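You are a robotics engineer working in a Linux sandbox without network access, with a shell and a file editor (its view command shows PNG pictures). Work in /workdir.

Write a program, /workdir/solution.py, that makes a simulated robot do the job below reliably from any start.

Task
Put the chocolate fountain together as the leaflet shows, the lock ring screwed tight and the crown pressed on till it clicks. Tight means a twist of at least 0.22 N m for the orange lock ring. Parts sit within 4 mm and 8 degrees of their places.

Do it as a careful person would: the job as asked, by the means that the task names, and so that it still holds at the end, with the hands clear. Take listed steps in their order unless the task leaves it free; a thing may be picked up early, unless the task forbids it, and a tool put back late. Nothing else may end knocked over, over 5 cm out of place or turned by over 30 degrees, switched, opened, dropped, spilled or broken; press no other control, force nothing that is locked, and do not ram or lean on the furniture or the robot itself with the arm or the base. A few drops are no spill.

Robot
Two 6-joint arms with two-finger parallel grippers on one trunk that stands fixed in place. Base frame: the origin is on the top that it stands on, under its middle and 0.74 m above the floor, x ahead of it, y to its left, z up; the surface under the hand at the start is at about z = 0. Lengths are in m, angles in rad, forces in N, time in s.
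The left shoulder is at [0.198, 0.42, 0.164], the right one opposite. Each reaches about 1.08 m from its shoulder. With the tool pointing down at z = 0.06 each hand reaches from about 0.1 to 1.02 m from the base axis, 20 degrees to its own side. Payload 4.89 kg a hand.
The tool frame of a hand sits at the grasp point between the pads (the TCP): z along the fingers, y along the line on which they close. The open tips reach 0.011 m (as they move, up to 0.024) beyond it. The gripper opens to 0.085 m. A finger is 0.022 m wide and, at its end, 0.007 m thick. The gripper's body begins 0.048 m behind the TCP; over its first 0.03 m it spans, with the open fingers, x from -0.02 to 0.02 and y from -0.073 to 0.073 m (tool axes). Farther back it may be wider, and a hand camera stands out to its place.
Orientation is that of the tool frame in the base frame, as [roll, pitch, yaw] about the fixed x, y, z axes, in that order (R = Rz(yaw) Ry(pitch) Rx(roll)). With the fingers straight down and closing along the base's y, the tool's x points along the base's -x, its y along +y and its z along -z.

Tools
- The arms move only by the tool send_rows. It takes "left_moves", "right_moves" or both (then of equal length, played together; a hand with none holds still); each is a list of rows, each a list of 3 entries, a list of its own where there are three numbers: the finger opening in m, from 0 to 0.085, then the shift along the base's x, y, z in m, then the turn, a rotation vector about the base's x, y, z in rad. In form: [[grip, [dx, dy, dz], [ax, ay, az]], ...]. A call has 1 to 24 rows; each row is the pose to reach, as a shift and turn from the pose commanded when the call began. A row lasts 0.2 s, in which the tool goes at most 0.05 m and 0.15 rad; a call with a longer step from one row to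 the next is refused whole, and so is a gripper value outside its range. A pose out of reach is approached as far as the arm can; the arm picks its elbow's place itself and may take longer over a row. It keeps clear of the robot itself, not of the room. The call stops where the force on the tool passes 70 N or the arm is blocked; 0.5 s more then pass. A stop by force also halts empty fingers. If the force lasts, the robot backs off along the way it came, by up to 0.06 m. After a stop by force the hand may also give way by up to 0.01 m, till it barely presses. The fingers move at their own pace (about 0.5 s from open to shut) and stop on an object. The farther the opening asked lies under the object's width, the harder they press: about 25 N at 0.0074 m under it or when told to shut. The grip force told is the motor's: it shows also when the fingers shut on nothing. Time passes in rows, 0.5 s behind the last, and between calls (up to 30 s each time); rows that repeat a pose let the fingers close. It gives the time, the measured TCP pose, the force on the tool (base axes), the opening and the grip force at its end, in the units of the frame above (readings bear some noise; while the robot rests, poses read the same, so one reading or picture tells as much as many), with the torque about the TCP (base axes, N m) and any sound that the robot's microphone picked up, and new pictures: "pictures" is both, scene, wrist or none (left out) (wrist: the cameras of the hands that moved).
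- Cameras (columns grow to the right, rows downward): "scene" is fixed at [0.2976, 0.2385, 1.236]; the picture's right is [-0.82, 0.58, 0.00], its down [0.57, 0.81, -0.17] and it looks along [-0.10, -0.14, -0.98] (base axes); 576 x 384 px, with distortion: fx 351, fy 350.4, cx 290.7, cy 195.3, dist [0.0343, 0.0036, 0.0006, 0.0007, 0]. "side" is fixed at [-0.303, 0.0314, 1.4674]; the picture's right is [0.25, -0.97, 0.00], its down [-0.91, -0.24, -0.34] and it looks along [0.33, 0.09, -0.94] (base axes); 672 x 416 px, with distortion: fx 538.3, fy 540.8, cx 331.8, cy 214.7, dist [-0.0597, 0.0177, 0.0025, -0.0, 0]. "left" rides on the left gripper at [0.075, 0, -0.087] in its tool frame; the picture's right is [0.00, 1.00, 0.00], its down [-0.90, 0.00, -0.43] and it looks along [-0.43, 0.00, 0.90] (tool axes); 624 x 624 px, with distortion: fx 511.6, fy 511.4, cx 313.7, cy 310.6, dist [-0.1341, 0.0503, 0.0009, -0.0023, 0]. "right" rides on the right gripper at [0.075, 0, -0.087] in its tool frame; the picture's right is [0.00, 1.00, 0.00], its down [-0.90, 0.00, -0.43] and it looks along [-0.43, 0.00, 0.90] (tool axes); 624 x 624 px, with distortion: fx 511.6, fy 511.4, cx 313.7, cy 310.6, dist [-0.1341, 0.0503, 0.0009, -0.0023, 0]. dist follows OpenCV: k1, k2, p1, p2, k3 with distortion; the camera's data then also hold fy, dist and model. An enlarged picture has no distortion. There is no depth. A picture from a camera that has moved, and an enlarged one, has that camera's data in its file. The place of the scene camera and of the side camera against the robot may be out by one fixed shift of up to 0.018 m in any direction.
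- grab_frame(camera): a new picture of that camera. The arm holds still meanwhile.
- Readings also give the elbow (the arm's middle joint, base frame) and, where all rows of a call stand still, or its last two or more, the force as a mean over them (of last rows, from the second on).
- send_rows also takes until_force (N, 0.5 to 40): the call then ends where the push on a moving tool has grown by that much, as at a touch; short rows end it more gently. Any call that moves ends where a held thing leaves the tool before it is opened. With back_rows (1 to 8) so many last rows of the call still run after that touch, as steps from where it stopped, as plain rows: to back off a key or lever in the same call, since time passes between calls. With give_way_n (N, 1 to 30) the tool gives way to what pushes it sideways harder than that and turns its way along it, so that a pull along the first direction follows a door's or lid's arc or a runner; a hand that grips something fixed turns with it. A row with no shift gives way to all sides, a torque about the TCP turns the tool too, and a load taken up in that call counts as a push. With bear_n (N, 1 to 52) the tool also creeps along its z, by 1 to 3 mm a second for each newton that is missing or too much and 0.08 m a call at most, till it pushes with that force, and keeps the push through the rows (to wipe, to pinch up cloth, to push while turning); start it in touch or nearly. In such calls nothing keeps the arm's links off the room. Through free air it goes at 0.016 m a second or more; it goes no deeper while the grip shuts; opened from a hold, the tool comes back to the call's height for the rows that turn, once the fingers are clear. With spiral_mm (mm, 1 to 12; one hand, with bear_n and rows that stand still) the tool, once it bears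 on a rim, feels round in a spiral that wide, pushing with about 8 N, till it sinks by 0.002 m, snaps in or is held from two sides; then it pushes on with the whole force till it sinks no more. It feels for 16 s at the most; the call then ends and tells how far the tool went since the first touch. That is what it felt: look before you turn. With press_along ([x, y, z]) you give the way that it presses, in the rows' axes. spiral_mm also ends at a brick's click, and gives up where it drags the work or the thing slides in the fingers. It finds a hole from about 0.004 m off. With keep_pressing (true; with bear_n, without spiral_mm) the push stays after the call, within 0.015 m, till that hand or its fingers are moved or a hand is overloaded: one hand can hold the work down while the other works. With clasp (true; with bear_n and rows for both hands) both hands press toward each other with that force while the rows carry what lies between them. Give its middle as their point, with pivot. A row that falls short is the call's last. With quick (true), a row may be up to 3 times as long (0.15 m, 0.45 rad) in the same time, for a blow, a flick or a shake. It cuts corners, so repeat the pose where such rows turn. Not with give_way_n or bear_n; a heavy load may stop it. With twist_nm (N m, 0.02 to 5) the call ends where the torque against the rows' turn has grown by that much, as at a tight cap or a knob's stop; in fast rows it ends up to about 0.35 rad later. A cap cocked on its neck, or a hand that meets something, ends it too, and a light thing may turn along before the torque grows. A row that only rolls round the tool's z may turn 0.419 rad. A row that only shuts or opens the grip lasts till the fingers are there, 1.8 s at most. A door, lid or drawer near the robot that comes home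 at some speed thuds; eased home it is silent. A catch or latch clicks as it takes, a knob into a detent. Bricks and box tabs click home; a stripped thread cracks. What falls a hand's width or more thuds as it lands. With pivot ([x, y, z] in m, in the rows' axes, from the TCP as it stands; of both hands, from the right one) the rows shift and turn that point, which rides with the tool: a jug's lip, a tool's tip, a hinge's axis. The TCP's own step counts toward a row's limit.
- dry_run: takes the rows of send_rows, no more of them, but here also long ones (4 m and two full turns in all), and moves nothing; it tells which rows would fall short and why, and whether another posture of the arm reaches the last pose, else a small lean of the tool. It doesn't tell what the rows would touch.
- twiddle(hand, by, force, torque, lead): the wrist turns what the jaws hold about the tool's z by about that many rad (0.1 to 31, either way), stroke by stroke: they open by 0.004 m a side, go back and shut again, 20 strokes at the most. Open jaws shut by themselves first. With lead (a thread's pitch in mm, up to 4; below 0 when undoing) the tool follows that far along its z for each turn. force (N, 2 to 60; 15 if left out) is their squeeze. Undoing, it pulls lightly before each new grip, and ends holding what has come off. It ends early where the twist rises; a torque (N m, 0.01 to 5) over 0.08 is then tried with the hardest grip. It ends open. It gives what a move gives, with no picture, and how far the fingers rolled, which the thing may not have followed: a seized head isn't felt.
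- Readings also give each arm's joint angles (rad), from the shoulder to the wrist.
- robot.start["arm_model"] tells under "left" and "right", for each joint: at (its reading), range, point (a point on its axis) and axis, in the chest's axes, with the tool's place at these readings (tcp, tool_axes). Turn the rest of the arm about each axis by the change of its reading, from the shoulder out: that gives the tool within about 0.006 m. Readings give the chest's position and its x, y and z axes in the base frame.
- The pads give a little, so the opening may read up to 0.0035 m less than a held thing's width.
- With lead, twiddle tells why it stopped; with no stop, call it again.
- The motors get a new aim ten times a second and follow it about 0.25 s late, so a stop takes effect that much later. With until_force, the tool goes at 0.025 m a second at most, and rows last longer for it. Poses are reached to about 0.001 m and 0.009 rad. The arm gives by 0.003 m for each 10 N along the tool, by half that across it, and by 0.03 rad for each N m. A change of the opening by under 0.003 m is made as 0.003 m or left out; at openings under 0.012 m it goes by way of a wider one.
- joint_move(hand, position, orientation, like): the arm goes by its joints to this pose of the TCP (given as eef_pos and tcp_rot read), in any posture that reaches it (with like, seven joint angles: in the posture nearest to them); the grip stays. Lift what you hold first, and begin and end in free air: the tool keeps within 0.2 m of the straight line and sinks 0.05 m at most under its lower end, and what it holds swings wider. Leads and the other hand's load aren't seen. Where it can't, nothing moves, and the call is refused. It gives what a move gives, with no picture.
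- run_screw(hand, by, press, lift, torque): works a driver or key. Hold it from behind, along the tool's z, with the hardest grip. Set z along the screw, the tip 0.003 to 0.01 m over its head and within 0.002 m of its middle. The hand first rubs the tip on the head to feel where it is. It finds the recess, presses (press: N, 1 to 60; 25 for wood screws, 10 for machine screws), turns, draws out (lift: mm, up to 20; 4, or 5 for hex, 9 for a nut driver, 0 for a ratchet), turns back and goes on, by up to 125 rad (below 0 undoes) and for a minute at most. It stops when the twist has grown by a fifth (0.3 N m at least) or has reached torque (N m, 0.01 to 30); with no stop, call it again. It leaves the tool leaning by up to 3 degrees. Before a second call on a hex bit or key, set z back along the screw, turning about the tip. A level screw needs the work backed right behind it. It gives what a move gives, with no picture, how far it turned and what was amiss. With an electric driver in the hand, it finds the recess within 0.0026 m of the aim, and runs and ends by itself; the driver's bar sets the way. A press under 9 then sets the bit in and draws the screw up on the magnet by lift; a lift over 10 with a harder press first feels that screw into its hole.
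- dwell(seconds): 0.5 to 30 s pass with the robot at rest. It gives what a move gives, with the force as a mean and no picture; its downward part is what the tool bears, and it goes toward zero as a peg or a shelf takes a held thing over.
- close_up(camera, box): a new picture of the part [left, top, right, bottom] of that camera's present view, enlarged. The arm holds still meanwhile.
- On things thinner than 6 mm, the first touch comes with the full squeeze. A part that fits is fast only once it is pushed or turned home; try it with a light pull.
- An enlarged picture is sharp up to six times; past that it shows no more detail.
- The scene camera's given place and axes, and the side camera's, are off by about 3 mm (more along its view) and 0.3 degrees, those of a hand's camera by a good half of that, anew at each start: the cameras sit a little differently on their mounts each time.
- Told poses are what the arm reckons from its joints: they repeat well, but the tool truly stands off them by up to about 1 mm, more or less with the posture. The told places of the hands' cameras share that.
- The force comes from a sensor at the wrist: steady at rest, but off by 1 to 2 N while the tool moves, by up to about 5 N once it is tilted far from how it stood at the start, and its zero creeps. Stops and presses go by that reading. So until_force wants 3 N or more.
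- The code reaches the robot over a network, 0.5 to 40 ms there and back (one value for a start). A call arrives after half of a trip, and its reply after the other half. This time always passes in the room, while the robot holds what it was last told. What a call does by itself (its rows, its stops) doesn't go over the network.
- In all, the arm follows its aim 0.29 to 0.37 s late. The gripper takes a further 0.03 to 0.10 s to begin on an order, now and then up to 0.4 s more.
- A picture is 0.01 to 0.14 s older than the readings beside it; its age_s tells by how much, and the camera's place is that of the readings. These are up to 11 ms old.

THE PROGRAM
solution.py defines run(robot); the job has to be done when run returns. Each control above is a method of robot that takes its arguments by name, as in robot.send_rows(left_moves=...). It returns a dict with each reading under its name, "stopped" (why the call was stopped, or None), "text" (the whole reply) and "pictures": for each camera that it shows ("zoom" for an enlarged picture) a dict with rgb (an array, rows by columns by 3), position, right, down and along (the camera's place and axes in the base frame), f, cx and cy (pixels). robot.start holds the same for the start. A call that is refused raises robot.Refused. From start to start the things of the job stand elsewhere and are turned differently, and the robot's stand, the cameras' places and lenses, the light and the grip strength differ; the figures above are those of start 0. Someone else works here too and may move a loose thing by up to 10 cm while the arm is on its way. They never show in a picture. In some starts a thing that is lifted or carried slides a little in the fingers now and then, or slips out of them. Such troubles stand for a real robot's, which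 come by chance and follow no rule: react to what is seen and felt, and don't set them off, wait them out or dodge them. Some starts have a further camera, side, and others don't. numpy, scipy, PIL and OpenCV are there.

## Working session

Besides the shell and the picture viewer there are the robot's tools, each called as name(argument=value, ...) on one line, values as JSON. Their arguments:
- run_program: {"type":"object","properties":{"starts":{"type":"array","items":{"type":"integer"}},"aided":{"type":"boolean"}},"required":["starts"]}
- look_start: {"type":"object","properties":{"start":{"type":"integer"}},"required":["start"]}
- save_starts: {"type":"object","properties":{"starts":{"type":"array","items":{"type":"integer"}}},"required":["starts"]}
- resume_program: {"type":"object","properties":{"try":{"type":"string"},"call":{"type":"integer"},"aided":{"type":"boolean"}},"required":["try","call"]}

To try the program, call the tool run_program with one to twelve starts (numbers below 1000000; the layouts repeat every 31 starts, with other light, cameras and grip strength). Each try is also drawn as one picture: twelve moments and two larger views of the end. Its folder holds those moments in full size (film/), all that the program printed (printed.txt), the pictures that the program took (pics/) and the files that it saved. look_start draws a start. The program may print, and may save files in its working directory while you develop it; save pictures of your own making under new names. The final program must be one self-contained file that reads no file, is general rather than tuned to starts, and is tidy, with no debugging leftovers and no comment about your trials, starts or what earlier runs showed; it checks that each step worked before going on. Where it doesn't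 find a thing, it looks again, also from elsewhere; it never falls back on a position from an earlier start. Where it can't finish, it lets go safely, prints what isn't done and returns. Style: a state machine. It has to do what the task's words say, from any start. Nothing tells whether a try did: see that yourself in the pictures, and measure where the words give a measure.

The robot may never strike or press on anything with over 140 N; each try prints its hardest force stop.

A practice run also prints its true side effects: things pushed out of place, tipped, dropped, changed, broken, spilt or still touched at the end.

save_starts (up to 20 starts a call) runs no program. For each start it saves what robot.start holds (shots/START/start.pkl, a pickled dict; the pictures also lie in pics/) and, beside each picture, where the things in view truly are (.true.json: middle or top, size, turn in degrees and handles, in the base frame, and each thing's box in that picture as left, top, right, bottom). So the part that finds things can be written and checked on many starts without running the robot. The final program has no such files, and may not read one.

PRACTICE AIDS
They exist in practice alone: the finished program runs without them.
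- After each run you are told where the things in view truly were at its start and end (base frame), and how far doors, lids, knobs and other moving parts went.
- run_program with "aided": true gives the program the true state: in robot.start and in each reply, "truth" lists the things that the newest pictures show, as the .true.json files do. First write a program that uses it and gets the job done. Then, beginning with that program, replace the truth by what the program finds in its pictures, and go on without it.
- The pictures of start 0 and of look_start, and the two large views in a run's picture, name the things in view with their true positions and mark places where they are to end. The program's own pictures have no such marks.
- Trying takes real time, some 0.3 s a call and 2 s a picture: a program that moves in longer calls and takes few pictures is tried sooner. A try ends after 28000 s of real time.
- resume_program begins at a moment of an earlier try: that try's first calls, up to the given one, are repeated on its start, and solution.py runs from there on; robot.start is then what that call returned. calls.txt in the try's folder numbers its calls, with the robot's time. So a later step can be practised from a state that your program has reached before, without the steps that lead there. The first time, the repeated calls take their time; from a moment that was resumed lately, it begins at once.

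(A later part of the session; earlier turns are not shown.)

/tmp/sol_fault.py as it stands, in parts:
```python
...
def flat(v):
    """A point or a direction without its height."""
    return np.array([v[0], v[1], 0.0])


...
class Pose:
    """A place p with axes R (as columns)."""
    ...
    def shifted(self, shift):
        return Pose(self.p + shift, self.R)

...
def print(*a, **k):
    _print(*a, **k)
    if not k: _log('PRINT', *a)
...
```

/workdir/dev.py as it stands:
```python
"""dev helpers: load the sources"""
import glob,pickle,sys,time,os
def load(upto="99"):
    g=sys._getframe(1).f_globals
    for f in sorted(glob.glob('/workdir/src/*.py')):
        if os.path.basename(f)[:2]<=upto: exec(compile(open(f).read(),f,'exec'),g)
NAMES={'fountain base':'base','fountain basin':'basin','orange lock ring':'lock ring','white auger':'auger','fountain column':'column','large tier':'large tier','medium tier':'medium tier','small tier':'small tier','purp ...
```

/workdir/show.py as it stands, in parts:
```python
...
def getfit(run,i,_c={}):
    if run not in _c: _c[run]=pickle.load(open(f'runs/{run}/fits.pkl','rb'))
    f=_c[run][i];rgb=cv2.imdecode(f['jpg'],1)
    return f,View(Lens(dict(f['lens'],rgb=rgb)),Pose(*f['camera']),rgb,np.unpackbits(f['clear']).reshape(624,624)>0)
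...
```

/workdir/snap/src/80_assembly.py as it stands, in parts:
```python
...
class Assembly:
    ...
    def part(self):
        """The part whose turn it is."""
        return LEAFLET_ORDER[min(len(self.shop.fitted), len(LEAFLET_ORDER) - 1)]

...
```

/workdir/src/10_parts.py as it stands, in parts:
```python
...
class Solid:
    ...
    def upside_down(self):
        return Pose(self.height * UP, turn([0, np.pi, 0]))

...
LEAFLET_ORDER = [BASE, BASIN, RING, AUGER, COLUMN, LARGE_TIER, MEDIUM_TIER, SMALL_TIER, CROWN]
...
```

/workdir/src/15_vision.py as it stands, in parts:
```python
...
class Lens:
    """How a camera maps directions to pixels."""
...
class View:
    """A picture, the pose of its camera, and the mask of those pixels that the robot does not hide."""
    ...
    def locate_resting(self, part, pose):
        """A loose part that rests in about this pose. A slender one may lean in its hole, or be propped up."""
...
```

```bash
cd /workdir; cat src/15_vision.py src/20_robot_model.py
```

```text
# ------------------------------------------------------------------------------------------------------ seeing

FOUND = 0.85                # the least merit of a match that is taken for real from close by


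class Lens:
    """How a camera maps directions to pixels."""

    def __init__(self, picture):
        self.focal = np.array([picture["f"], picture.get("fy", picture["f"])])
        self.centre = np.array([picture["cx"], picture["cy"]])
        self.distortion = np.array(picture.get("dist", np.zeros(5)), float)
        self.shape = picture["rgb"].shape[:2]

    def project(self, points):
        """The pixels (column, row) of points in the camera's axes."""
        x, y = np.moveaxis(np.clip(points[..., :2] / np.maximum(points[..., 2:], 1e-6), -1.3, 1.3), -1, 0)
        k1, k2, p1, p2, k3 = self.distortion
        r2 = x * x + y * y
        stretch = 1 + r2 * (k1 + r2 * (k2 + r2 * k3))
        bent = [x * stretch + 2 * p1 * x * y + p2 * (r2 + 2 * x * x),
                y * stretch + 2 * p2 * x * y + p1 * (r2 + 2 * y * y)]
        return np.stack(bent, axis=-1) * self.focal + self.centre

    def rays(self, pixels):
        """Directions, in the camera's axes, that these pixels look along."""
        rays = np.ones((len(pixels), 3))
        rays[:, :2] = 0
        for _ in range(8):
            rays[:, :2] += (pixels - self.project(rays)) / self.focal
        return unit(rays)


def nearest(pixels, shape):
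    """The rows and columns of the nearest pixels; beyond the picture's border, those at the border."""
    return tuple(np.clip(pixels[..., 1 - i] + 0.5, 0, shape[i] - 1).astype(int) for i in (0, 1))


def pick(image, pixels):
    return image[nearest(pixels, image.shape)]


def colour_masks(rgb):
    """Which pixels have which colour. The green table serves as the reference for the camera's tint."""
    light = np.log(cv2.GaussianBlur(rgb.astype(np.float32), (0, 0), 1.2) + 6)
    red, blue = light[..., 0] - light[..., 1], light[..., 2] - light[..., 1]
    table = (red < -0.11) & (blue < 0.02) & (blue > red - 0.02)
    level = light[..., 1] - (np.median(light[table][:, 1]) if table.sum() > 500 else 4.5)
    orange = (red > 0.55) & (blue < -0.3)
    purple = (blue > 0.3) & (red > -0.1)
    plain = ~(table | orange | purple)
    return {"table": table & (level > -1.0), "orange": orange, "purple": purple, "dark": plain & (level < -0.1),
            "steel": plain & (level > -0.45), "white": plain & (level > -0.1) & (red < 0.3) & (blue > -0.36),
            "any": np.ones_like(plain)}


@dataclass
class Match:
    """Where a solid was seen, and which share of its edges and of its faces looked as they should."""
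    pose: Pose
    edges: float = 0.0
    colour: float = 0.0
    doubt: float = np.inf       # how far its place may be off
    shown: float = 0.0          # the share of its outline that was in view

    @property
    def merit(self):
        return self.edges + 0.5 * self.colour

    @property
    def confirms(self):
        """Is it good enough for a thing that was expected about there?"""
        return self.merit > FOUND or self.edges > 0.6

    def unless(self, other, lead):
        """This match, unless the edges of the other one are better by more than the lead."""
        return other if other.edges > self.edges + lead else self


def merit_of(match):
    return match.merit


class View:
    """A picture, the pose of its camera, and the mask of those pixels that the robot does not hide."""

    WAYS = 8
    EDGE = 0.03

    def __init__(self, lens, camera, rgb, clear):
        self.lens, self.camera, self.rgb, self.clear = lens, camera, rgb, clear
        self.colours = colour_masks(rgb)
        self.light = cv2.GaussianBlur(np.log(rgb.astype(np.float32) + 20), (0, 0), 0.8)

    def project(self, points):
        return self.lens.project(self.camera.inward(points))

    def pixel_size(self, point):
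        return length(point - self.camera.p) / self.lens.focal[0]

    @cached_property
    def reduced(self):
        """The same view with a third of the pixels each way."""
        rgb, hidden = (cv2.resize(image, None, fx=1 / 3, fy=1 / 3, interpolation=cv2.INTER_AREA)
                       for image in (self.rgb, 255 * (~self.clear).astype(np.uint8)))
        (f, fy), (cx, cy) = self.lens.focal / 3, (self.lens.centre - 1) / 3
        lens = Lens({"rgb": rgb, "f": f, "fy": fy, "cx": cx, "cy": cy, "dist": self.lens.distortion})
        return View(lens, self.camera, rgb, hidden == 0)

    @cached_property
    def edge_maps(self):
        """For each way that an edge may face: near 1 close to such an edge, near 0 on plain or busy ground."""
        by_column, by_row = (cv2.Sobel(self.light, cv2.CV_32F, *order, scale=1 / 8) for order in ((1, 0), (0, 1)))
        angles = np.pi * np.arange(self.WAYS, dtype=np.float32) / self.WAYS
        slopes = np.array([length(by_column * np.cos(a) + by_row * np.sin(a)) for a in angles])
        edges = np.clip((slopes - 1.6 * np.roll(slopes, self.WAYS // 2, axis=0) - 0.01) / (1.5 * self.EDGE), 0, 1)
        spread = np.array([cv2.dilate(edge, np.ones((3, 3))) for edge in edges])
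        return (spread - 0.6 * np.roll(spread, self.WAYS // 2, axis=0)) * self.clear

    def _outline(self, solid, pose, spacing):
        """Edge points, some pixels apart, and the ways across them in the picture."""
        count = np.clip(0.126 / (spacing * self.pixel_size(pose.p)), 16, 480 / spacing)
        points, tangents = solid.outline(pose.inward(self.camera.p), count)
        points = pose.outward(points)
        along = unit(self.project(points + 0.2 * MM * tangents @ pose.R.T) - self.project(points))
        return points, along[:, ::-1] * [-1, 1]

    def search(self, solid, colour, pose, shifts):
        """The best match of the solid at this pose, moved by one of the shifts."""
        points, across = self._outline(solid, pose, 10)
        ways = np.round(np.arctan2(across[:, 1], across[:, 0]) * self.WAYS / np.pi).astype(int) % self.WAYS
        pixels = self.project(points + shifts[:, None])
        rows, columns = nearest(pixels, self.clear.shape)
        edges = self._share(self.edge_maps[ways, rows, columns], self.clear[rows, columns])
        best = np.argsort(-edges)[:12]
        colours = self._colour_contrast(solid, colour, pose, points, shifts[best])
        choice = np.argmax(edges[best] + 0.5 * colours)
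        return Match(pose.shifted(shifts[best[choice]]), edges[best[choice]], colours[choice])

    @staticmethod
    def _share(good, shown):
        """The good share of what shows. It counts for less where little shows."""
        return (good * shown).sum(axis=-1) / np.maximum(shown.sum(axis=-1), 0.35 * shown.shape[-1] + 1)

    def _colour_contrast(self, solid, colour, pose, outline, shifts):
        """The share of the solid's faces that has the colour, less the share of its surroundings that has it."""
        faces = self.project(pose.outward(solid.surface(pose.inward(self.camera.p))) + shifts[:, None])
        hull = cv2.convexHull(self.project(outline).astype(np.float32))[:, 0]
        hull = np.vstack([hull, hull[:1]])
        gone = np.r_[0, np.cumsum(length(np.diff(hull, axis=0)))]
        rim = np.column_stack([np.interp(np.arange(40) * gone[-1] / 40, gone, side) for side in hull.T])
        rim += 6 * unit(np.roll(rim, -1, axis=0) - np.roll(rim, 1, axis=0))[:, ::-1] * [1, -1]
        around = rim + (self.project(pose.p + shifts) - self.project(pose.p))[:, None]
        inside, outside = (self._share(pick(self.colours[colour], pixels), pick(self.clear, pixels))
                           for pixels in (faces, around))
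        return inside - outside

    def _edge_offsets(self, pixels, across, reach):
        """How far the nearest clear edge lies from each pixel, and how clear it is (0 to 1)."""
        steps = np.arange(-reach - 1, reach + 1.1, 0.5)
        lines = (pixels[:, None] + steps[:, None] * across[:, None]).astype(np.float32)
        light = cv2.remap(self.light, lines, None, cv2.INTER_LINEAR, borderMode=cv2.BORDER_REPLICATE)
        slope = length(light[:, 2:] - light[:, :-2])
        before, here, after = slope[:, :-2], slope[:, 1:-1], slope[:, 2:]
        merit = np.sqrt(here) * ((here >= before) & (here > after)) * np.exp(-(steps[2:-2] / reach) ** 2)
        best = np.arange(len(pixels)), merit.argmax(axis=1)
        vertex = 0.25 * (after - before)[best] / np.maximum((2 * here - before - after)[best], 1e-6)
        strength = np.clip(here[best] / self.EDGE - 0.6, 0, 1) * (merit[best] > 0)
        return steps[2:-2][best[1]] + np.clip(vertex, -0.25, 0.25), strength

    def fit(self, solid, colour, pose, shifts, turns=(), pivot=0.0):
        """Lay the solid's outline on the picture's edges.

        The solid is free to move along the shifts, and to turn by the turns about the point of its axis at the
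        height pivot. The length of each of these vectors tells how much is to be expected.
        """
        shifts, turns = np.reshape(shifts, (-1, 3)), np.reshape(turns, (-1, 3))
        gone = np.zeros(len(shifts) + len(turns))
        for reach in (5, 4, 3, 2, 2, 2):
            points, across = self._outline(solid, pose, 4)
            pixels = self.project(points)
            shown = pick(self.clear, pixels)
            if shown.sum() < 20:
                return Match(pose)
            offsets, strength = self._edge_offsets(pixels, across, reach)
            hinge = pose.outward(pivot * UP)
            motions = [shift + 0 * points for shift in shifts] + [np.cross(axis, points - hinge) for axis in turns]
            effects = np.stack([dot(self.project(points + 0.01 * m) - pixels, across) * 100 for m in motions], axis=1)
            step = 0 * gone
            for _ in range(4):
                misses = offsets - effects @ step
                weights = 0.3 * shown * strength / (1 + (misses / (0.3 * reach)) ** 2)
                firmness = effects.T @ (weights[:, None] * effects) + np.eye(len(gone))
                step = np.linalg.solve(firmness, effects.T @ (weights * offsets) - gone)
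            gone += step
            spin = turn(step[len(shifts):] @ turns)
            pose = Pose(hinge + spin @ (pose.p - hinge) + step[:len(shifts)] @ shifts, spin @ pose.R)
        spread = shifts.T @ np.linalg.inv(firmness)[:len(shifts), :len(shifts)] @ shifts
        edges = self._share(strength * (np.abs(misses) < 1), shown)
        contrast = self._colour_contrast(solid, colour, pose, points, np.zeros((1, 3)))[0]
        return Match(pose, edges, contrast, np.sqrt(np.trace(spread)), shown.mean())

    def scan(self, part, rest, cells):
        """Matches, the best first, of a part that rests on one of the table's cells as it does at the origin."""
        mark = rest.outward(0.8 * part.solid.height * UP)
        reach = int(0.7 * min(part.solid.radius, 0.03) / self.pixel_size(cells.mean(axis=0) + mark)) + 5
        coloured = cv2.blur((self.colours[part.colour] & self.clear).astype(np.float32), (2 * reach + 1,) * 2) > 0.1
        cells = cells[pick(coloured & self.clear, self.project(cells + mark))]
        tiles = np.round(cells / 0.06)
        matches = []
        for tile in np.unique(tiles, axis=0):
            inside = cells[np.all(tiles == tile, axis=1)]
            middle = inside.mean(axis=0)
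            shifts = (inside[:, None] - middle + square(0.005, 0.0025)).reshape(-1, 3)
            matches.append(self.search(part.solid, part.colour, rest.shifted(middle), shifts))
        return sorted(matches, key=merit_of, reverse=True)

    def scan_lying(self, part, cells):
        """Matches, the best first, of a slender part that lies on one of the table's cells."""
        solid, coloured = part.solid, self.colours[part.colour] & self.clear
        middles = cells + 0.8 * solid.radius * UP
        middles = middles[pick(coloured, self.project(middles))]
        streaks = []
        for heading in circle(72)[:36] if len(middles) else ():
            line = middles[:, None] + np.linspace(-0.42, 0.42, 7)[:, None] * solid.height * heading
            on, left, right = (pick(coloured, self.project(line + side * np.cross(UP, heading))).mean(axis=1)
                               for side in (0, solid.radius + 0.008, -solid.radius - 0.008))
            merits = on - np.maximum(left, right)
            streaks.append((merits.max(), flat(middles[merits.argmax()]), heading))
        streaks.sort(key=lambda streak: -streak[0])
        matches = [self.search(solid, part.colour, solid.lying(way).shifted(middle), square(0.024, 0.002))
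                   for merit, middle, heading in streaks[:8] if merit > 0.5 for way in (heading, -heading)]
        return sorted(matches, key=merit_of, reverse=True)

    def locate(self, solid, colour, poses, shifts, turns=(), pivot=0.0, reach=0.012):
        """Search round the poses along the first two of the shifts, then fit the best match.

        A coarse search can take one circle of the outline for the next, so a poor match is searched anew finely.
        """
        def best_in(view, poses, reach):
            steps = square(reach, 1.3 * view.pixel_size(poses[0].p))[:, :2] @ unit(np.array(shifts[:2]))
            found = max((view.search(solid, colour, pose, steps) for pose in poses), key=merit_of)
            return view.fit(solid, colour, found.pose, shifts, turns, pivot)

        pixel = self.pixel_size(poses[0].p)
        coarse = self.reduced if pixel < 0.8 * MM else self
        fine = self if solid.ripple < 2 * pixel else coarse
        match = fine.fit(solid, colour, best_in(coarse, poses, reach).pose, shifts, turns, pivot)
        if match.edges < 0.65 and fine is not coarse and reach > 0.005:
            match = match.unless(best_in(fine, [match.pose], 0.007), 0.1)
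        return match

    def locate_resting(self, part, pose):
        """A loose part that rests in about this pose. A slender one may lean in its hole, or be propped up."""
        solid, spot = part.solid, flat(part.solid.middle(pose))
        sliding, middle = np.diag([3, 3, 0.2]) * MM, solid.MIDDLE * solid.height

        def locate(poses, *freedom, **options):
            return self.locate(solid, part.colour, poses, *freedom, pivot=middle, **options)

        if pose.stands:
            plain = max((locate([Pose(spot + floor * UP)], sliding) for floor in part.floors), key=merit_of)
            if not solid.slender or plain.pose.p[2] < BLOCK_FLOOR / 2:
                return plain
            axes = [unit(UP + slope) for slope in square(0.105, 0.03) if length(slope) < 0.11]
            poses = [Pose.along(spot + (BLOCK_FLOOR + middle) * UP - middle * axis, axis) for axis in axes]
            return plain.unless(locate(poses, sliding, 0.02 * np.eye(3)[:2]), 0.05)
        if not pose.lies:
            return locate([solid.upside_down.shifted(spot)], sliding)
        step = min(4 * MM / solid.height, 0.1)
        headings = [turn(angle * UP) @ unit(flat(pose.axis)) for angle in np.arange(-3, 4) * step]
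        poses = [solid.lying(way).shifted(spot) for way in headings]
        unmoved = locate(poses[3:4], 0.7 * sliding, [0.5 * step * UP], reach=MM)
        plain = unmoved.unless(locate(poses, sliding, [step * UP]), 0.05)
        if not solid.slender:
            return plain
        poses = [solid.tipped(way, dip).shifted(spot) for way in headings[1::2] for dip in np.arange(-7, 8) * 0.06]
        askew = locate(poses, 3 * MM * np.eye(3), [step * UP, 0.04 * np.cross(UP, headings[3])])
        return plain.unless(askew, 0.12) if abs(askew.pose.lean - plain.pose.lean) > 0.05 else plain


# ------------------------------------------------------------------------------------------ the robot's shape

SHOULDER_HEIGHT, UPPER_ARM, FOREARM, WRIST_SIDE, WRIST_LINK, HAND_LENGTH = 0.164, 0.425, 0.392, 0.134, 0.1, 0.2422
JOINT_MARGIN = 0.06
FULL_OPENING = 0.085
PAD_HALF_WIDTH = 0.011
GAZE = 0.22                 # the middle of what the fingers leave free of a picture lies this far from the tool's z

# The outline (x, z) of the hand's underside between the fingers, in the tool frame.
UNDERSIDE = MM * np.array([(-55, -82), (-20, -78), (-20, -48), (20, -48), (20, -78), (98, -78)])

# The camera mast between the arms as capsules (starts, ends, radii): its foot, its neck, its pole and its plate.
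MAST = (np.array([[(0, 0, 0), (0, 0, 0.03), (0, 0, 0.09)] + [(-0.15, y, 0.099) for y in (-0.018, 0, 0.018)]]),
        np.array([[(0, 0, 0.03), (0, 0, 0.07), (-0.22, 0, 1)] + [(0.066, y, 0.099) for y in (-0.018, 0, 0.018)]]),
        np.array([0.053, 0.04, 0.025, 0.012, 0.012, 0.012]))


def fingertip(opening):
    """How far the fingertips reach beyond the TCP: the fingers swing on links 57 mm long."""
    return 0.011 + 0.94 * (np.sqrt(0.05715 ** 2 - (opening / 2 - 0.0049) ** 2) - 0.043)


def hand_spheres(opening):
    """Spheres (x, y, z, radius) that cover the hand, in the tool frame."""
    half, tip = opening / 2, fingertip(opening)
    spheres = [(0, 0, z, 0.04) for z in (-0.125, -0.16, -0.2)]
    spheres += [(0.081, 0, -0.098, 0.024), (0.05, 0, -0.112, 0.015), (-0.04, 0, -0.1, 0.026), (0, 0, -0.072, 0.024)]
    for side in (-1, 1):
        spheres += [(0, side * 0.03, -0.072, 0.024), (0, side * 0.055, -0.068, 0.022),
                    (0, side * (half / 2 + 0.037), -0.046, 0.02), (0, side * (half + 0.02), tip - 0.046, 0.018),
                    (0, side * (half + 0.006), tip - 0.022, 0.014), (0.006, side * (half + 0.003), tip - 0.005, 0.007),
                    (-0.006, side * (half + 0.003), tip - 0.005, 0.007)]
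    return np.array(spheres)


def finger_blocks(opening):
    """The corners of convex blocks that cover the fingers, in the tool frame."""
    half, tip = opening / 2, fingertip(opening)
    sections = [(0.012, [(half - 0.001, tip + 0.001), (half + 0.009, tip + 0.001), (half - 0.001, -0.06),
                         (half + 0.02, -0.06)]),
                (0.014, [(half + 0.004, tip - 0.012), (half + 0.016, tip - 0.012), (half + 0.02, tip - 0.04),
                         (half + 0.004, tip - 0.04)]),
                (0.02, [(half, tip - 0.04), (half + 0.028, tip - 0.036), (half / 2 + 0.058, -0.046), (0.075, -0.07),
                        (0.004, -0.06)])]
    return [np.array([(x, side * y, z) for y, z in section for x in (-depth, depth)])
            for depth, section in sections for side in (-1, 1)]


class Kinematics:
    """One six-joint arm in its working posture: elbow up, wrist outward. The two arms mirror each other."""

    def __init__(self, model):
        self.foot = flat(model["point"][0])
        self.mirror = -np.sign(self.foot[1])
        self.limits = self.six(model["range"])

    @staticmethod
    def six(values):
        """The robot tells of seven joints, of which the third is fixed."""
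        return np.delete(np.array(values, float), 2, axis=0)

    def _heading(self, q1):
        ahead = np.stack([np.cos(q1), self.mirror * np.sin(q1), 0 * q1], axis=-1)
        return ahead, self.mirror * np.cross(UP, ahead)

    def solve(self, places, axes):
        """Joint angles (n, 6) for tool poses; a row is NaN where its pose is out of reach."""
        tool_x, tool_z = axes[..., 0], axes[..., 2]
        wrist = places - HAND_LENGTH * tool_z - self.foot
        with np.errstate(invalid="ignore"):
            q1 = np.arctan2(self.mirror * wrist[:, 1], wrist[:, 0]) - np.arcsin(WRIST_SIDE / length(wrist[:, :2]))
            ahead, side = self._heading(q1)
            dip = np.arctan2(-dot(tool_z, ahead), -tool_z[..., 2])
            link = np.cos(dip)[:, None] * ahead - np.sin(dip)[:, None] * UP
            out = dot(wrist, ahead) - WRIST_LINK * np.cos(dip)
            high = wrist[:, 2] - SHOULDER_HEIGHT + WRIST_LINK * np.sin(dip)
            q3 = np.arccos((out ** 2 + high ** 2 - UPPER_ARM ** 2 - FOREARM ** 2) / (2 * UPPER_ARM * FOREARM))
            q2 = np.arctan2(out, high) - np.arctan2(FOREARM * np.sin(q3), UPPER_ARM + FOREARM * np.cos(q3))
            q5 = np.arccos(dot(tool_z, side))
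            q6 = np.arctan2(-self.mirror * dot(tool_x, np.cross(tool_z, link)), -dot(tool_x, link))
        q = np.stack([q1, q2, q3, q2 + q3 - dip, q5, q6], axis=1)
        usable = np.all((q > self.limits[:, 0] + JOINT_MARGIN) & (q < self.limits[:, 1] - JOINT_MARGIN), axis=1)
        usable &= (length(wrist[:, :2]) > WRIST_SIDE + 0.012) & (q3 > 0.25) & (np.abs(q5 - np.pi / 2) < 1.25)
        q[~usable] = np.nan
        return q

    def solve_poses(self, poses):
        return self.solve(np.array([pose.p for pose in poses]), np.array([pose.R for pose in poses]))

    def forward(self, q):
        """Tool places, tool axes and the links' capsules (starts, ends, radii) for joint angles (n, 6).

        The capsules are: foot, base, shoulder, upper arm, forearm, elbow and the two wrist links.
        """
        q1, q2, q3, q4, q5, q6 = (q[:, [i]] for i in range(6))
        ahead, side = self._heading(q1[:, 0])
        foot = self.foot + 0 * ahead
        shoulder = foot + SHOULDER_HEIGHT * UP
        elbow = shoulder + UPPER_ARM * (np.sin(q2) * ahead + np.cos(q2) * UP)
        wrist = elbow + FOREARM * (np.sin(q2 + q3) * ahead + np.cos(q2 + q3) * UP)
        dip = q2 + q3 - q4
        link = np.cos(dip) * ahead - np.sin(dip) * UP
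        tool_z = np.cos(q5) * side - np.sin(q5) * (np.sin(dip) * ahead + np.cos(dip) * UP)
        tool_x = -np.cos(q6) * link - self.mirror * np.sin(q6) * np.cross(tool_z, link)
        knee = wrist + WRIST_SIDE * side
        places = knee + WRIST_LINK * link + HAND_LENGTH * tool_z
        capsules = [(foot, foot + 0.02 * UP, 0.075), (foot + 0.06 * UP, foot + 0.184 * UP, 0.06),
                    (shoulder + 0.038 * side, shoulder + 0.158 * side, 0.06),
                    (shoulder + 0.138 * side, elbow + 0.138 * side, 0.05),
                    (elbow + 0.007 * side, wrist + 0.007 * side, 0.038),
                    (elbow + 0.02 * side, elbow + 0.155 * side, 0.06),
                    (wrist - 0.013 * side, wrist + 0.127 * side, 0.04),
                    (knee - 0.01 * link, knee + 0.11 * link, 0.04)]
        starts, ends, radii = zip(*capsules)
        axes = np.stack([tool_x, np.cross(tool_z, tool_x), tool_z], axis=2)
        return places, axes, (np.stack(starts, axis=1), np.stack(ends, axis=1), np.array(radii))


def beads(capsules, which, count):
    """Spheres strung along some of the capsules: centres (n, spheres, 3) and radii."""
    starts, ends, radii = capsules
    share = np.linspace(0, 1, count)[None, None, :, None]
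    centres = starts[:, which, None] * (1 - share) + ends[:, which, None] * share
    return centres.reshape(len(starts), -1, 3), np.repeat(radii[which], count)


def gaps_to_capsules(centres, radii, capsules, which=slice(None)):
    """The least gap (n,) between spheres and capsules."""
    starts, ends, thickness = capsules
    distance = segment_distance(centres, starts[:, which], ends[:, which])
    return (distance - radii[:, None] - thickness[which]).min(axis=(1, 2))


def screened(eye, points, centres, radii):
    """Does one of the spheres lie between the eye and each of the points?"""
    along = unit(points - eye) @ (centres - eye).T
    near = dot(centres - eye, centres - eye) - along ** 2 < radii ** 2
    return np.any(near & (along > 0) & (along < length(points - eye)[:, None]), axis=1)
```

```bash
cd /workdir; cat dev_log.py; cat cl.sh; cat fake.py | head -80; ls runs/045_start1555 runs/045_start1555/pics | head -120; cat runs/045_start1555/printed.txt
```

```text
# ======== dev hooks
import time as _time, pickle as _pickle, traceback as _tb
np.set_printoptions(suppress=True)
_LOG = open('log.txt', 'w')
def _log(*a): print(*a, file=_LOG, flush=True)
_print = print
def print(*a, **k):
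    _print(*a, **k)
    if not k: _log('PRINT', *a)
_NAMES={'fountain base':'base','fountain basin':'basin','orange lock ring':'lock ring','white auger':'auger','fountain column':'column','large tier':'large tier','medium tier':'medium tier','small tier':'small tier','purple crown':'crown'}
class Logged:
    def __init__(s, robot):
        s._r = robot; s.start = robot.start; s.Refused = robot.Refused; s.n = 0; s.truth = {}; s.t = 0
    def __getattr__(s, name):
        f = getattr(s._r, name)
        def call(**kw):
            o = f(**kw); s.n += 1; s.t = o.get('time', s.t)
            h = kw.get('hand') or ('left' if 'left_moves' in kw else 'right')
            rows = kw.get(h + '_moves')
            odd = {k: v for k, v in o.items() if k not in ('text', 'pictures', 'truth', 'time', 'stopped') and not k.startswith(('left_', 'right_', 'chest', 'stopped')) and 'joints allow' not in k and 'hardest press' not in k}
            opts = {k: v for k, v in kw.items() if not k.endswith('_moves')}
            line = f"  {s.n} t={o.get('time')} {'' if rows else name} {h[0]}{len(rows) if rows else ''} {[round(rows[-1][0]*1000), [round(x*1000,1) for x in rows[-1][1]]] if rows else ''} {opts or ''}"
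            if h + '_eef_pos' in o:
                line += f" -> {[round(x*1000,1) for x in o[h+'_eef_pos']]} {o[h+'_tcp_rot']} F{o[h+'_ft_force']} M{o[h+'_moment']} w{o[h+'_grip_width']} g{o[h+'_grip_force']}"
            _log(line.replace(', ', ','), str(o.get('stopped') or '')[:110], odd or '')
            if any('lean' in k or 'ram' in k for k in odd): _print('!!', s.n, odd)
            if any('reach' in k or 'short' in k or 'lean' in k for k in odd): _log('   !!', s.n, odd, o.get(h + '_joint angles'))
            if o.get('truth') and o.get('pictures'): s.truth = {_NAMES.get(t['name'], t['name']): t for t in o['truth']}
            return o
        return call
_R = [None]; _FITS = []
def _wrap_state(name):
    f = getattr(Assembly, name)
    def g(self):
        c0 = _time.process_time()
        extra = ''
        if name == 'approach': extra = f"{self.plan.arm.name} tilt {np.degrees(np.arctan2(self.plan.grip.tool.axis[0], -self.plan.grip.tool.axis[2])):.0f} gap {self.plan.grip.gap} at {self.plan.tool.p.round(3)} spot {self.plan.spot}"
        _log(f'== {name} {self.part.name} t={_R[0].t} call={_R[0].n} cpu={c0:.0f}', extra)
        return f(self)
    g.__name__ = name
    setattr(Assembly, name, g)
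for _n in 'survey choose approach reach grasp set_down carry align insert tighten press inspect recover finish give_up search loosen'.split():
    if hasattr(Assembly, _n): _wrap_state(_n)
def _logfit(who, self, solid, colour, m, ref):
    name = next((p.name for p in LEAFLET_ORDER if p.solid is solid), 'fountain')
    mid = m.pose.outward(solid.height / 2 * UP); t = _R[0].truth.get('base' if name == 'fountain' else name)
    err = '' if t is None else f"true_err {(((m.pose.p if name == 'fountain' else mid) - np.array(t['centre']) * [1, 1, name != 'fountain']) * 1000).round(1)} tilt {t['tilt']}"
    _log(f"   fit#{len(_FITS)} {who} {name} e={m.edges:.2f} c={m.colour:.2f} d={m.doubt * 1000:.2f} p={(m.pose.p * 1000).round(1)} moved={((m.pose.p - ref.p) * 1000).round(1)} lean={np.degrees(m.pose.lean):.1f}", err)
    _FITS.append(dict(who=who, name=name, profiles=solid.profiles, colour=colour, pose=(m.pose.p, m.pose.R), first=(ref.p, ref.R), camera=(self.camera.p, self.camera.R),
        lens=dict(f=self.lens.focal[0], fy=self.lens.focal[1], cx=self.lens.centre[0], cy=self.lens.centre[1], dist=self.lens.distortion),
        jpg=cv2.imencode('.jpg', self.rgb, [cv2.IMWRITE_JPEG_QUALITY, 97])[1], clear=np.packbits(self.clear), truth=t, call=_R[0].n))
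    return m
_lr = View.locate_resting
def _lr2(self, part, pose):
    import sys
    m = _lr(self, part, pose)
    if 'collect' in (sys._getframe(1).f_code.co_name, sys._getframe(2).f_code.co_name): return m
    return _logfit('locate_resting', self, part.solid, part.colour, m, pose)
View.locate_resting = _lr2
_mh = measure_hold
def measure_hold(arm): return _logfit('measure_hold', arm.view(arm.unshaded()), arm.hold.part.solid, arm.hold.part.colour, _mh(arm), arm.held_pose)
_mf = measure_fitted
def measure_fitted(shop, view, part):
    ref = shop.places[BASE].raised(part.seat); return _logfit('measure_fitted', view, part.solid, part.colour, _mf(shop, view, part), ref)
_mfo = match_fountain
def match_fountain(shop, view, parts, shifts):
    ref = shop.places[BASE]; f = stacked(parts); return _logfit('match_fountain', view, f.solid, f.colour, _mfo(shop, view, parts, shifts), ref)
_run_search = Search.run
def _run_search2(self, *a, **k):
    try: _run_search(self, *a, **k)
    finally: _log('   places', {p.name: (q.p * 1000).round().astype(int).tolist() for p, q in self.shop.places.items()}, 'leaflet', self.shop.leaflet and (self.shop.leaflet.p.round(2), self.shop.leaflet.R[:2, 0].round(2)), 'bounds', self.shop.bounds.round(2).tolist())
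Search.run = _run_search2
_cal = calibrate
def calibrate(shop, arm):
    m0 = arm.mount; _cal(shop, arm); d = m0.relate(arm.mount)
    _log('   calibrated', arm.name, (d.p * 1000).round(2), (rotvec_of(d.R) * 1000).round(1), (arm.mount.p * 1000).round(1), 'base', (shop.places[BASE].p * 1000).round(1))
_run = run
def run(robot):
    _R[0] = Logged(robot)
    try: _run(_R[0])
    except Exception: _log(_tb.format_exc()); raise
    finally:
        _log(f'== end t={_R[0].t} calls={_R[0].n} cpu={_time.process_time():.0f}'); _pickle.dump(_FITS, open('fits.pkl', 'wb'))
#!/bin/bash
# compact log lines
sed -E 's/ \[-?[0-9.]+,-?[0-9.]+,-?[0-9.]+\] F\[/ F[/; s/M\[[^]]*\]//; s/stopped in row [0-9]+ \((left|right) hand\): the force on the tool changed by as much as was asked.{0,25}/TOUCH/' | cut -c1-${1:-220}
"""kinematics-only stand-in for the robot (dev): moves exactly, checks the row limits"""
import numpy as np,pickle,copy
from scipy.spatial.transform import Rotation as Rot
class Fake:
    class Refused(Exception): pass
    def __init__(s,start,Kin):
        s.start=pickle.load(open(f'/workdir/shots/{start}/start.pkl','rb'));s.r=dict(s.start);s.t=0;s.calls=0
        s.K={h:Kin(s.start['arm_model'][h]) for h in('left','right')}
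    def send_rows(s,left_moves=None,right_moves=None,**kw):
        h='left' if left_moves else 'right';rows=left_moves or right_moves;assert 1<=len(rows)<=24
        d=np.array([[0,0,0]]+[r[1] for r in rows]);w=Rot.from_rotvec([[0,0,0]]+[r[2] for r in rows])
        assert np.linalg.norm(np.diff(d,axis=0),axis=1).max()<=.05 and (w[1:]*w[:-1].inv()).magnitude().max()<=.15,(np.linalg.norm(np.diff(d,axis=0),axis=1).max(),(w[1:]*w[:-1].inv()).magnitude().max())
        r=s.r=dict(s.r);p=np.array(r[h+'_eef_pos'])+d;R=w*Rot.from_euler('xyz',r[h+'_tcp_rot'])
        q=s.K[h].solve(p,R.as_matrix())
        if np.isnan(q[1:]).any(): print('   FAKE: NaN rows',np.isnan(q[:,0]).astype(int))
        r[h+'_eef_pos']=p[-1].tolist();r[h+'_tcp_rot']=R[-1].as_euler('xyz').tolist();r[h+'_joint angles']=np.insert(q[-1],2,0).tolist()
        r[h+'_grip_width']=rows[-1][0];r['stopped']=None;s.t+=.2*len(rows)+.5;r['time']=s.t;s.calls+=1
        if kw.get('pictures'): r=s.grab_frame(h)
        return r
    def grab_frame(s,camera):
        r=dict(s.r);pic=dict(s.start['pictures'][camera]);pic['rgb']=np.full((624,624,3),(70,110,95),np.uint8);r['pictures']={camera:pic};return r
runs/045_start1555:
calls.txt
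film
film.png
pics
printed.txt
solution.py

runs/045_start1555/pics:
000_left.json
000_left.png
000_right.json
000_right.png
000_scene.json
000_scene.png
000_side.json
000_side.png
005_left.json
005_left.png
009_right.json
009_right.png
012_left.json
012_left.png
015_right.json
015_right.png
018_right.json
018_right.png
020_right.json
020_right.png
029_left.json
029_left.png
031_left.json
031_left.png
034_left.json
034_left.png
037_left.json
037_left.png
041_left.json
041_left.png
044_left.json
044_left.png
050_left.json
050_left.png
059_left.json
059_left.png
062_left.json
062_left.png
065_left.json
065_left.png
071_left.json
071_left.png
079_left.json
079_left.png
082_left.json
082_left.png
110_left.json
110_left.png
113_left.json
113_left.png
116_left.json
116_left.png
121_left.json
121_left.png
129_left.json
129_left.png
132_left.json
132_left.png
135_left.json
135_left.png
140_left.json
140_left.png
152_left.json
152_left.png
154_left.json
154_left.png
157_left.json
157_left.png
163_left.json
163_left.png
172_left.json
172_left.png
174_left.json
174_left.png
177_left.json
177_left.png
185_left.json
185_left.png
187_left.json
187_left.png
189_left.json
189_left.png
191_left.json
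191_left.png
194_left.json
194_left.png
196_right.json
196_right.png
198_right.json
198_right.png
200_left.json
200_left.png
202_left.json
202_left.png
204_right.json
204_right.png
207_left.json
207_left.png
210_left.json
210_left.png
212_right.json
212_right.png
214_right.json
214_right.png
216_right.json
216_right.png
219_right.json
219_right.png
222_right.json
222_right.png
224_right.json
basin: fitted, +0.4 mm from its seat, leaning by 0.2 degrees
lock ring: screwed tight with 0.38 N m, -0.7 mm from its seat, leaning by 0.6 degrees
auger: fitted, +1.9 mm from its seat, leaning by 5.2 degrees
column: fitted, +0.2 mm from its seat, leaning by 0.1 degrees
large tier: fitted, +0.8 mm from its seat, leaning by 0.9 degrees
medium tier: the left arm was stopped: stopped in row 15 (left hand): the held thing left the tool; the commanded pose is now the measured one
medium tier: it is not on the fountain
medium tier: can't find the medium tier
medium tier: it is not on the fountain
medium tier: can't find the medium tier
medium tier: it is not on the fountain
medium tier: can't find the medium tier
medium tier: it is not on the fountain
medium tier: can't find the medium tier
medium tier: it is not on the fountain
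medium tier: can't find the medium tier
medium tier: it is not on the fountain
medium tier: can't find the medium tier
Not done: medium tier, small tier, crown
```

```bash
cd /workdir; grep -l "left the tool\|not in the hand" runs/*/printed.txt | wc -l; ls -d runs/*/ | wc -l; grep -h "left the tool\|not in the hand" runs/*/printed.txt | cut -d: -f1 | sort | uniq -c; for f in $(grep -l "tier.*left the tool\|basin.*left the tool\|tier.*not in the hand" runs/*/printed.txt); do echo "$f: $(grep -c 'tier.*left the tool\|basin.*left the tool' $f) $(tail -1 $f | cut -c1-80)"; done
```

```text
37
195
      1 STOP stopped in row 5 (right hand)
      4 auger
      9 basin
      9 column
      9 crown
      6 large tier
      1 lift t=143.2 p=[0.4042, -0.0226, 0.299] rot=[3.14, 0.002, -3.142] F=[0.2, -0.9, -0.7] M=[0.12, 0.03, -0.01] w=0.0095 gf=0.0 stop=stopped in row 5 (right hand)
     11 medium tier
     11 small tier
runs/020_start141/printed.txt: 2 Not done: crown
runs/020_start154/printed.txt: 1 Not done: large tier, medium tier, small tier, crown
runs/022_start154/printed.txt: 1 The fountain is put together.
runs/022_start171/printed.txt: 1 The fountain is put together.
runs/022_start172/printed.txt: 1 The fountain is put together.
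runs/022_start185/printed.txt: 1 The fountain is put together.
runs/026_start5/printed.txt: 1 Not done: auger, column, large tier, medium tier, small tier, crown
runs/027_start322/printed.txt: 1 The fountain is put together.
runs/027_start333/printed.txt: 2 The fountain is put together.
runs/028_start373/printed.txt: 1 The fountain is put together.
runs/028_start401/printed.txt: 3 The fountain is put together.
runs/029_start628/printed.txt: 2 The fountain is put together.
runs/029_start632/printed.txt: 4 The fountain is put together.
runs/029_start636/printed.txt: 1 The fountain is put together.
runs/029_start641/printed.txt: 1 The fountain is put together.
runs/031_start27/printed.txt: 1 The fountain is put together.
runs/039_start641/printed.txt: 1 The fountain is put together.
runs/040_start26/printed.txt: 1 The fountain is put together.
runs/040_start5/printed.txt: 4 Not done: small tier, crown
runs/042_start18/printed.txt: 1 The fountain is put together.
runs/043_start0/printed.txt: 1 The fountain is put together.
runs/043_start26/printed.txt: 1 The fountain is put together.
runs/043_start401/printed.txt: 1 The fountain is put together.
runs/044_start621/printed.txt: 2 The fountain is put together.
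runs/045_start1555/printed.txt: 1 Not done: medium tier, small tier, crown
```

```bash
cd /workdir; sed -n '178,200p' runs/045_start1555/calls.txt | cut -c1-200; cat mont.py; cat show.py | head -40; nproc; free -g
```

```text
178 497.3 s send_rows
179 498.2 s send_rows
180 501.6 s send_rows
181 502.4 s send_rows
182 505.3 s send_rows
183 506.2 s send_rows
184 510.1 s send_rows
185 510.9 s send_rows
186 514.8 s send_rows
187 515.7 s send_rows
188 520.0 s send_rows
189 523.5 s send_rows
190 524.4 s send_rows
191 529.1 s send_rows
192 530.0 s send_rows
193 531.4 s send_rows
194 536.4 s send_rows
195 541.5 s send_rows
196 544.9 s send_rows
197 548.1 s send_rows
198 549.0 s send_rows
199 555.1 s send_rows
200 556.0 s send_rows
import cv2,sys,numpy as np
def montage(files,out,cols,w=None,labels=None):
    ims=[]
    for i,f in enumerate(files):
        im=cv2.imread(f) if isinstance(f,str) else f.copy()
        if w: im=cv2.resize(im,(w,int(im.shape[0]*w/im.shape[1])),interpolation=cv2.INTER_AREA if w<im.shape[1] else cv2.INTER_CUBIC)
        if labels: cv2.putText(im,str(labels[i]),(4,16),0,.55,(0,255,255),2)
        ims.append(im)
    H=max(i.shape[0] for i in ims);W=max(i.shape[1] for i in ims)
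    rows=(len(ims)+cols-1)//cols
    o=np.zeros((rows*H,cols*W,3),np.uint8)
    for k,im in enumerate(ims): o[k//cols*H:k//cols*H+im.shape[0],k%cols*W:k%cols*W+im.shape[1]]=im
    cv2.imwrite(out,o)
if __name__=='__main__':
    out,cols,w=sys.argv[1],int(sys.argv[2]),int(sys.argv[3])
    fs=sys.argv[4:]
    montage(fs,out,cols,w,[f.split('/')[-1][:-4] for f in fs])
"""show.py run:idx ... -> m.png overlays of logged fits"""
from dev import *;load('60')
def getfit(run,i,_c={}):
    if run not in _c: _c[run]=pickle.load(open(f'runs/{run}/fits.pkl','rb'))
    f=_c[run][i];rgb=cv2.imdecode(f['jpg'],1)
    return f,View(Lens(dict(f['lens'],rgb=rgb)),Pose(*f['camera']),rgb,np.unpackbits(f['clear']).reshape(624,624)>0)
def draw(v,solid,pose,size=420,crop=True,label=''):
    im=v.rgb.copy();im[~v.clear]=im[~v.clear]*[.7,.7,1.]
    px=v.project(v._outline(solid,pose,4)[0]);ok=px[(px>0).all(1)&(px<624).all(1)]
    if crop and len(ok):
        c=(ok.max(0)+ok.min(0))/2;r=int(min(312,np.ptp(ok,axis=0).max()/2+25));x0,y0=np.clip(c-r,0,624-2*r).astype(int)
    else: r=312;x0=y0=0
    k=size/(2*r);im=cv2.resize(im[y0:y0+2*r,x0:x0+2*r],(size,size),interpolation=cv2.INTER_CUBIC)
    for p in (px-[x0,y0]+.5)*k-.5:
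        if 0<=p[0]<size-1 and 0<=p[1]<size-1: im[int(p[1]+.5),int(p[0]+.5):int(p[0]+2.5)]=(255,0,0)
    cv2.putText(im,label,(3,14),0,.45,(255,255,0));return im
def sheet(ims,n=3):
    while len(ims)%n and len(ims)>n: ims.append(0*ims[0])
    cv2.imwrite('m.png',np.vstack([np.hstack(ims[i:i+n]) for i in range(0,len(ims),n)])[...,::-1])
if __name__=='__main__':
    ims=[]
    for a in sys.argv[1:]:
        run,i=a.split(':');f,v=getfit(run,int(i.rstrip('f')));ims.append(draw(v,Solid(f['profiles']),Pose(*f['pose']),crop=i[-1]!='f',label=a))
    sheet(ims)
2
               total        used        free      shared  buff/cache   available
Mem:               3           0           3           0           0           3
Swap:              0           0           0
```

```bash
cd /workdir; P=runs/045_start1555/pics; python3 mont.py m.png 3 500 $P/191_left.png $P/200_left.png $P/202_left.png $P/204_right.png $P/207_left.png $P/210_left.png; cat dev.py; tail -5 runs/040_start5/printed.txt; cat runs/020_start154/printed.txt | tail
```

```text
"""dev helpers: load the sources"""
import glob,pickle,sys,time,os
def load(upto="99"):
    g=sys._getframe(1).f_globals
    for f in sorted(glob.glob('/workdir/src/*.py')):
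        if os.path.basename(f)[:2]<=upto: exec(compile(open(f).read(),f,'exec'),g)
NAMES={'fountain base':'base','fountain basin':'basin','orange lock ring':'lock ring','white auger':'auger','fountain column':'column','large tier':'large tier','medium tier':'medium tier','small tier':'small tier','purple crown':'crown'}
small tier: can't find the small tier
small tier: it is not on the fountain
small tier: can't find the small tier
small tier: it is not on the fountain
Not done: small tier, crown
large tier: it is not on the fountain
large tier: can't find the large tier
large tier: it is not on the fountain
large tier: can't find the large tier
large tier: it is not on the fountain
large tier: can't find the large tier
large tier: it is not on the fountain
large tier: can't find the large tier
large tier: it is not on the fountain
Not done: large tier, medium tier, small tier, crown
```

View /workdir/m.png

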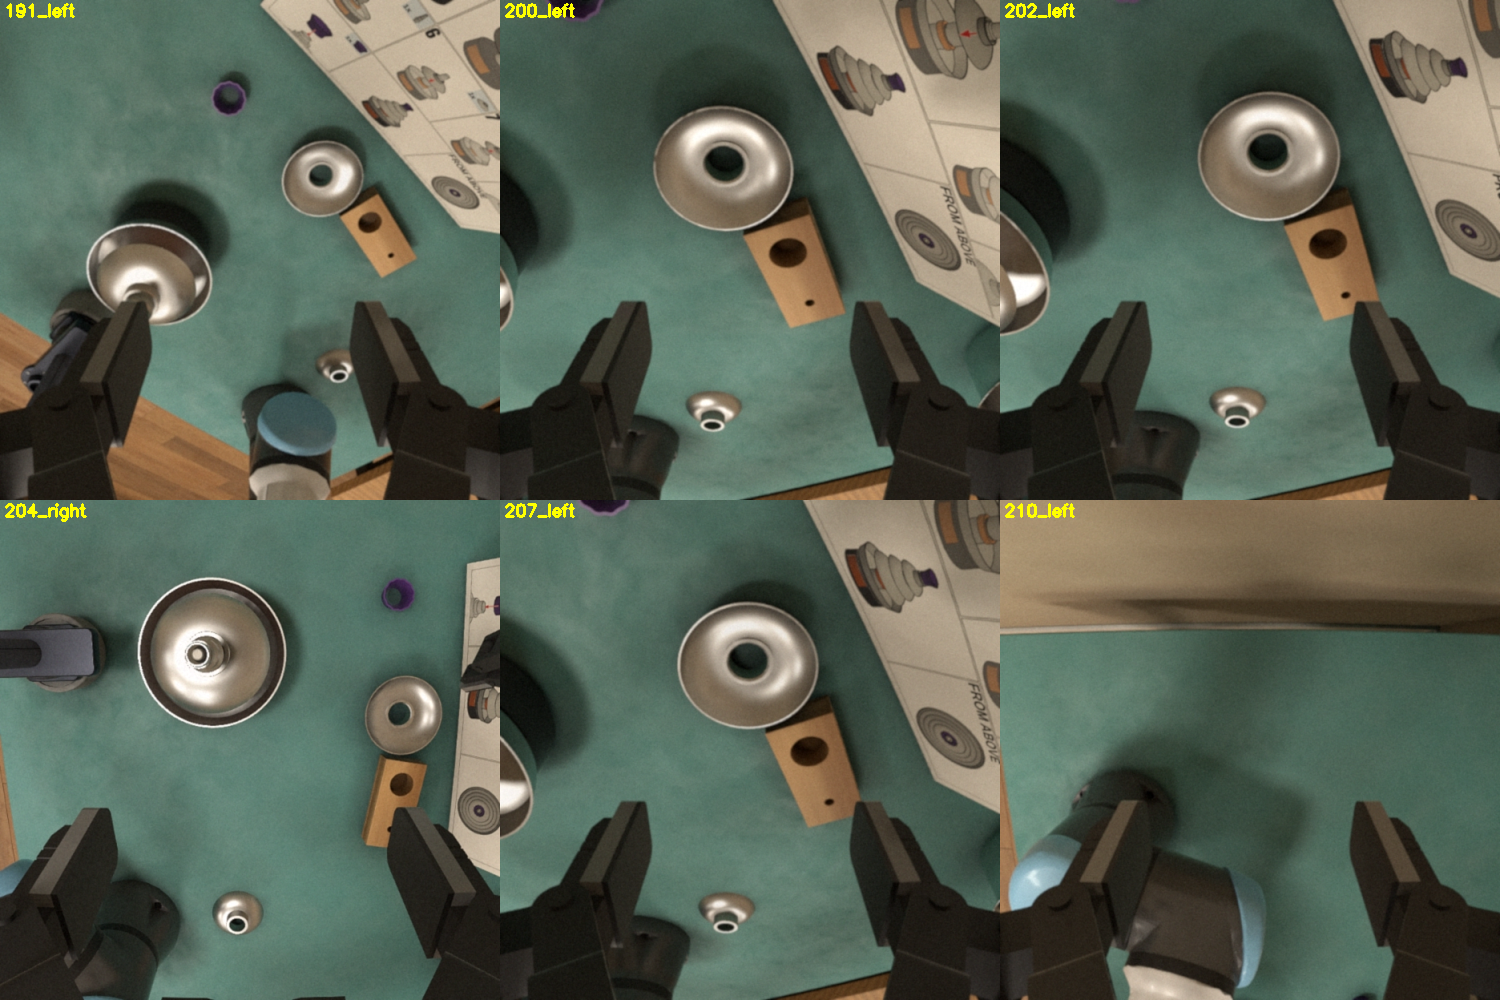

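```bash
cd /workdir; cat > t_flip.py <<'EOF'
from dev import *;load('70')
from show import getfit
import glob,json
# upright tiers from logged runs: upright against overturned merit
rows=[]
for f in sorted(glob.glob('runs/04[0-3]*/fits.pkl')):
    run=f.split('/')[1]
    fits=pickle.load(open(f,'rb'))
    for i,ft in enumerate(fits):
        if ft['who']=='locate_resting' and 'tier' in ft['name'] and np.linalg.norm(ft['camera'][0]-ft['pose'][0])>.3:
            _,v=getfit(run,i,{});part=next(p for p in LEAFLET_ORDER if p.name==ft['name'])
            v=View(Lens(dict(ft['lens'],rgb=v.rgb)),Pose(*ft['camera']),v.rgb,v.clear)
            a=v.locate_resting(part,Pose(flat(ft['pose'][0])));b=v.locate_resting(part,part.solid.upside_down.shifted(flat(ft['pose'][0])))
            print(run,i,ft['name'],f'up {a.edges:.2f} {a.merit:.2f}  over {b.edges:.2f} {b.merit:.2f}')
EOF
python3 t_flip.py | tail -40; cat runs/045_start1555/pics/200_left.json
```

```text
040_start26 69 small tier up 0.74 1.19  over 0.37 0.71
040_start5 91 small tier up 0.47 0.67  over 0.22 0.43
040_start5 92 small tier up 0.09 0.03  over 0.08 0.03
040_start5 93 small tier up 0.00 0.00  over 0.00 0.00
040_start5 94 small tier up 0.08 0.07  over 0.10 0.07
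040_start5 101 small tier up 0.44 0.64  over 0.21 0.43
040_start5 102 small tier up 0.10 0.04  over 0.11 0.06
040_start5 103 small tier up 0.08 0.09  over 0.09 0.08
040_start5 110 small tier up 0.10 0.07  over 0.09 0.06
040_start5 111 small tier up 0.23 0.30  over 0.17 0.22
040_start5 112 small tier up 0.45 0.55  over 0.24 0.45
040_start5 113 small tier up 0.10 0.04  over 0.07 0.07
040_start5 114 small tier up 0.01 0.01  over 0.01 0.01
040_start5 121 small tier up 0.46 0.65  over 0.24 0.46
040_start5 122 small tier up 0.12 0.08  over 0.11 0.06
040_start5 123 small tier up 0.00 0.00  over 0.00 0.00
040_start5 124 small tier up 0.09 0.08  over 0.11 0.08
040_start5 131 small tier up 0.06 0.03  over 0.10 0.07
040_start5 132 small tier up 0.22 0.27  over 0.25 0.28
040_start5 133 small tier up 0.32 0.52  over 0.23 0.42
040_start5 134 small tier up 0.06 0.01  over 0.09 0.06
040_start5 135 small tier up 0.02 0.02  over 0.01 0.01
040_start5 136 small tier up 0.01 0.01  over 0.01 0.01
042_start18 53 large tier up 0.81 1.24  over 0.25 0.55
043_start26 55 small tier up 0.71 1.17  over 0.36 0.70
043_start401 56 medium tier up 0.84 1.28  over 0.23 0.56
{"position": [0.5437, 0.0361, 0.3126], "right": [0.8655, -0.5009, 0.0008], "down": [-0.3902, -0.6734, 0.6279], "along": [-0.3141, -0.5438, -0.7782], "f": 511.6, "cx": 313.7, "cy": 310.6, "fy": 511.4, "dist": [-0.1341, 0.0503, 0.0009, -0.0023, 0], "model": "radial", "age_s": 0.034}
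```

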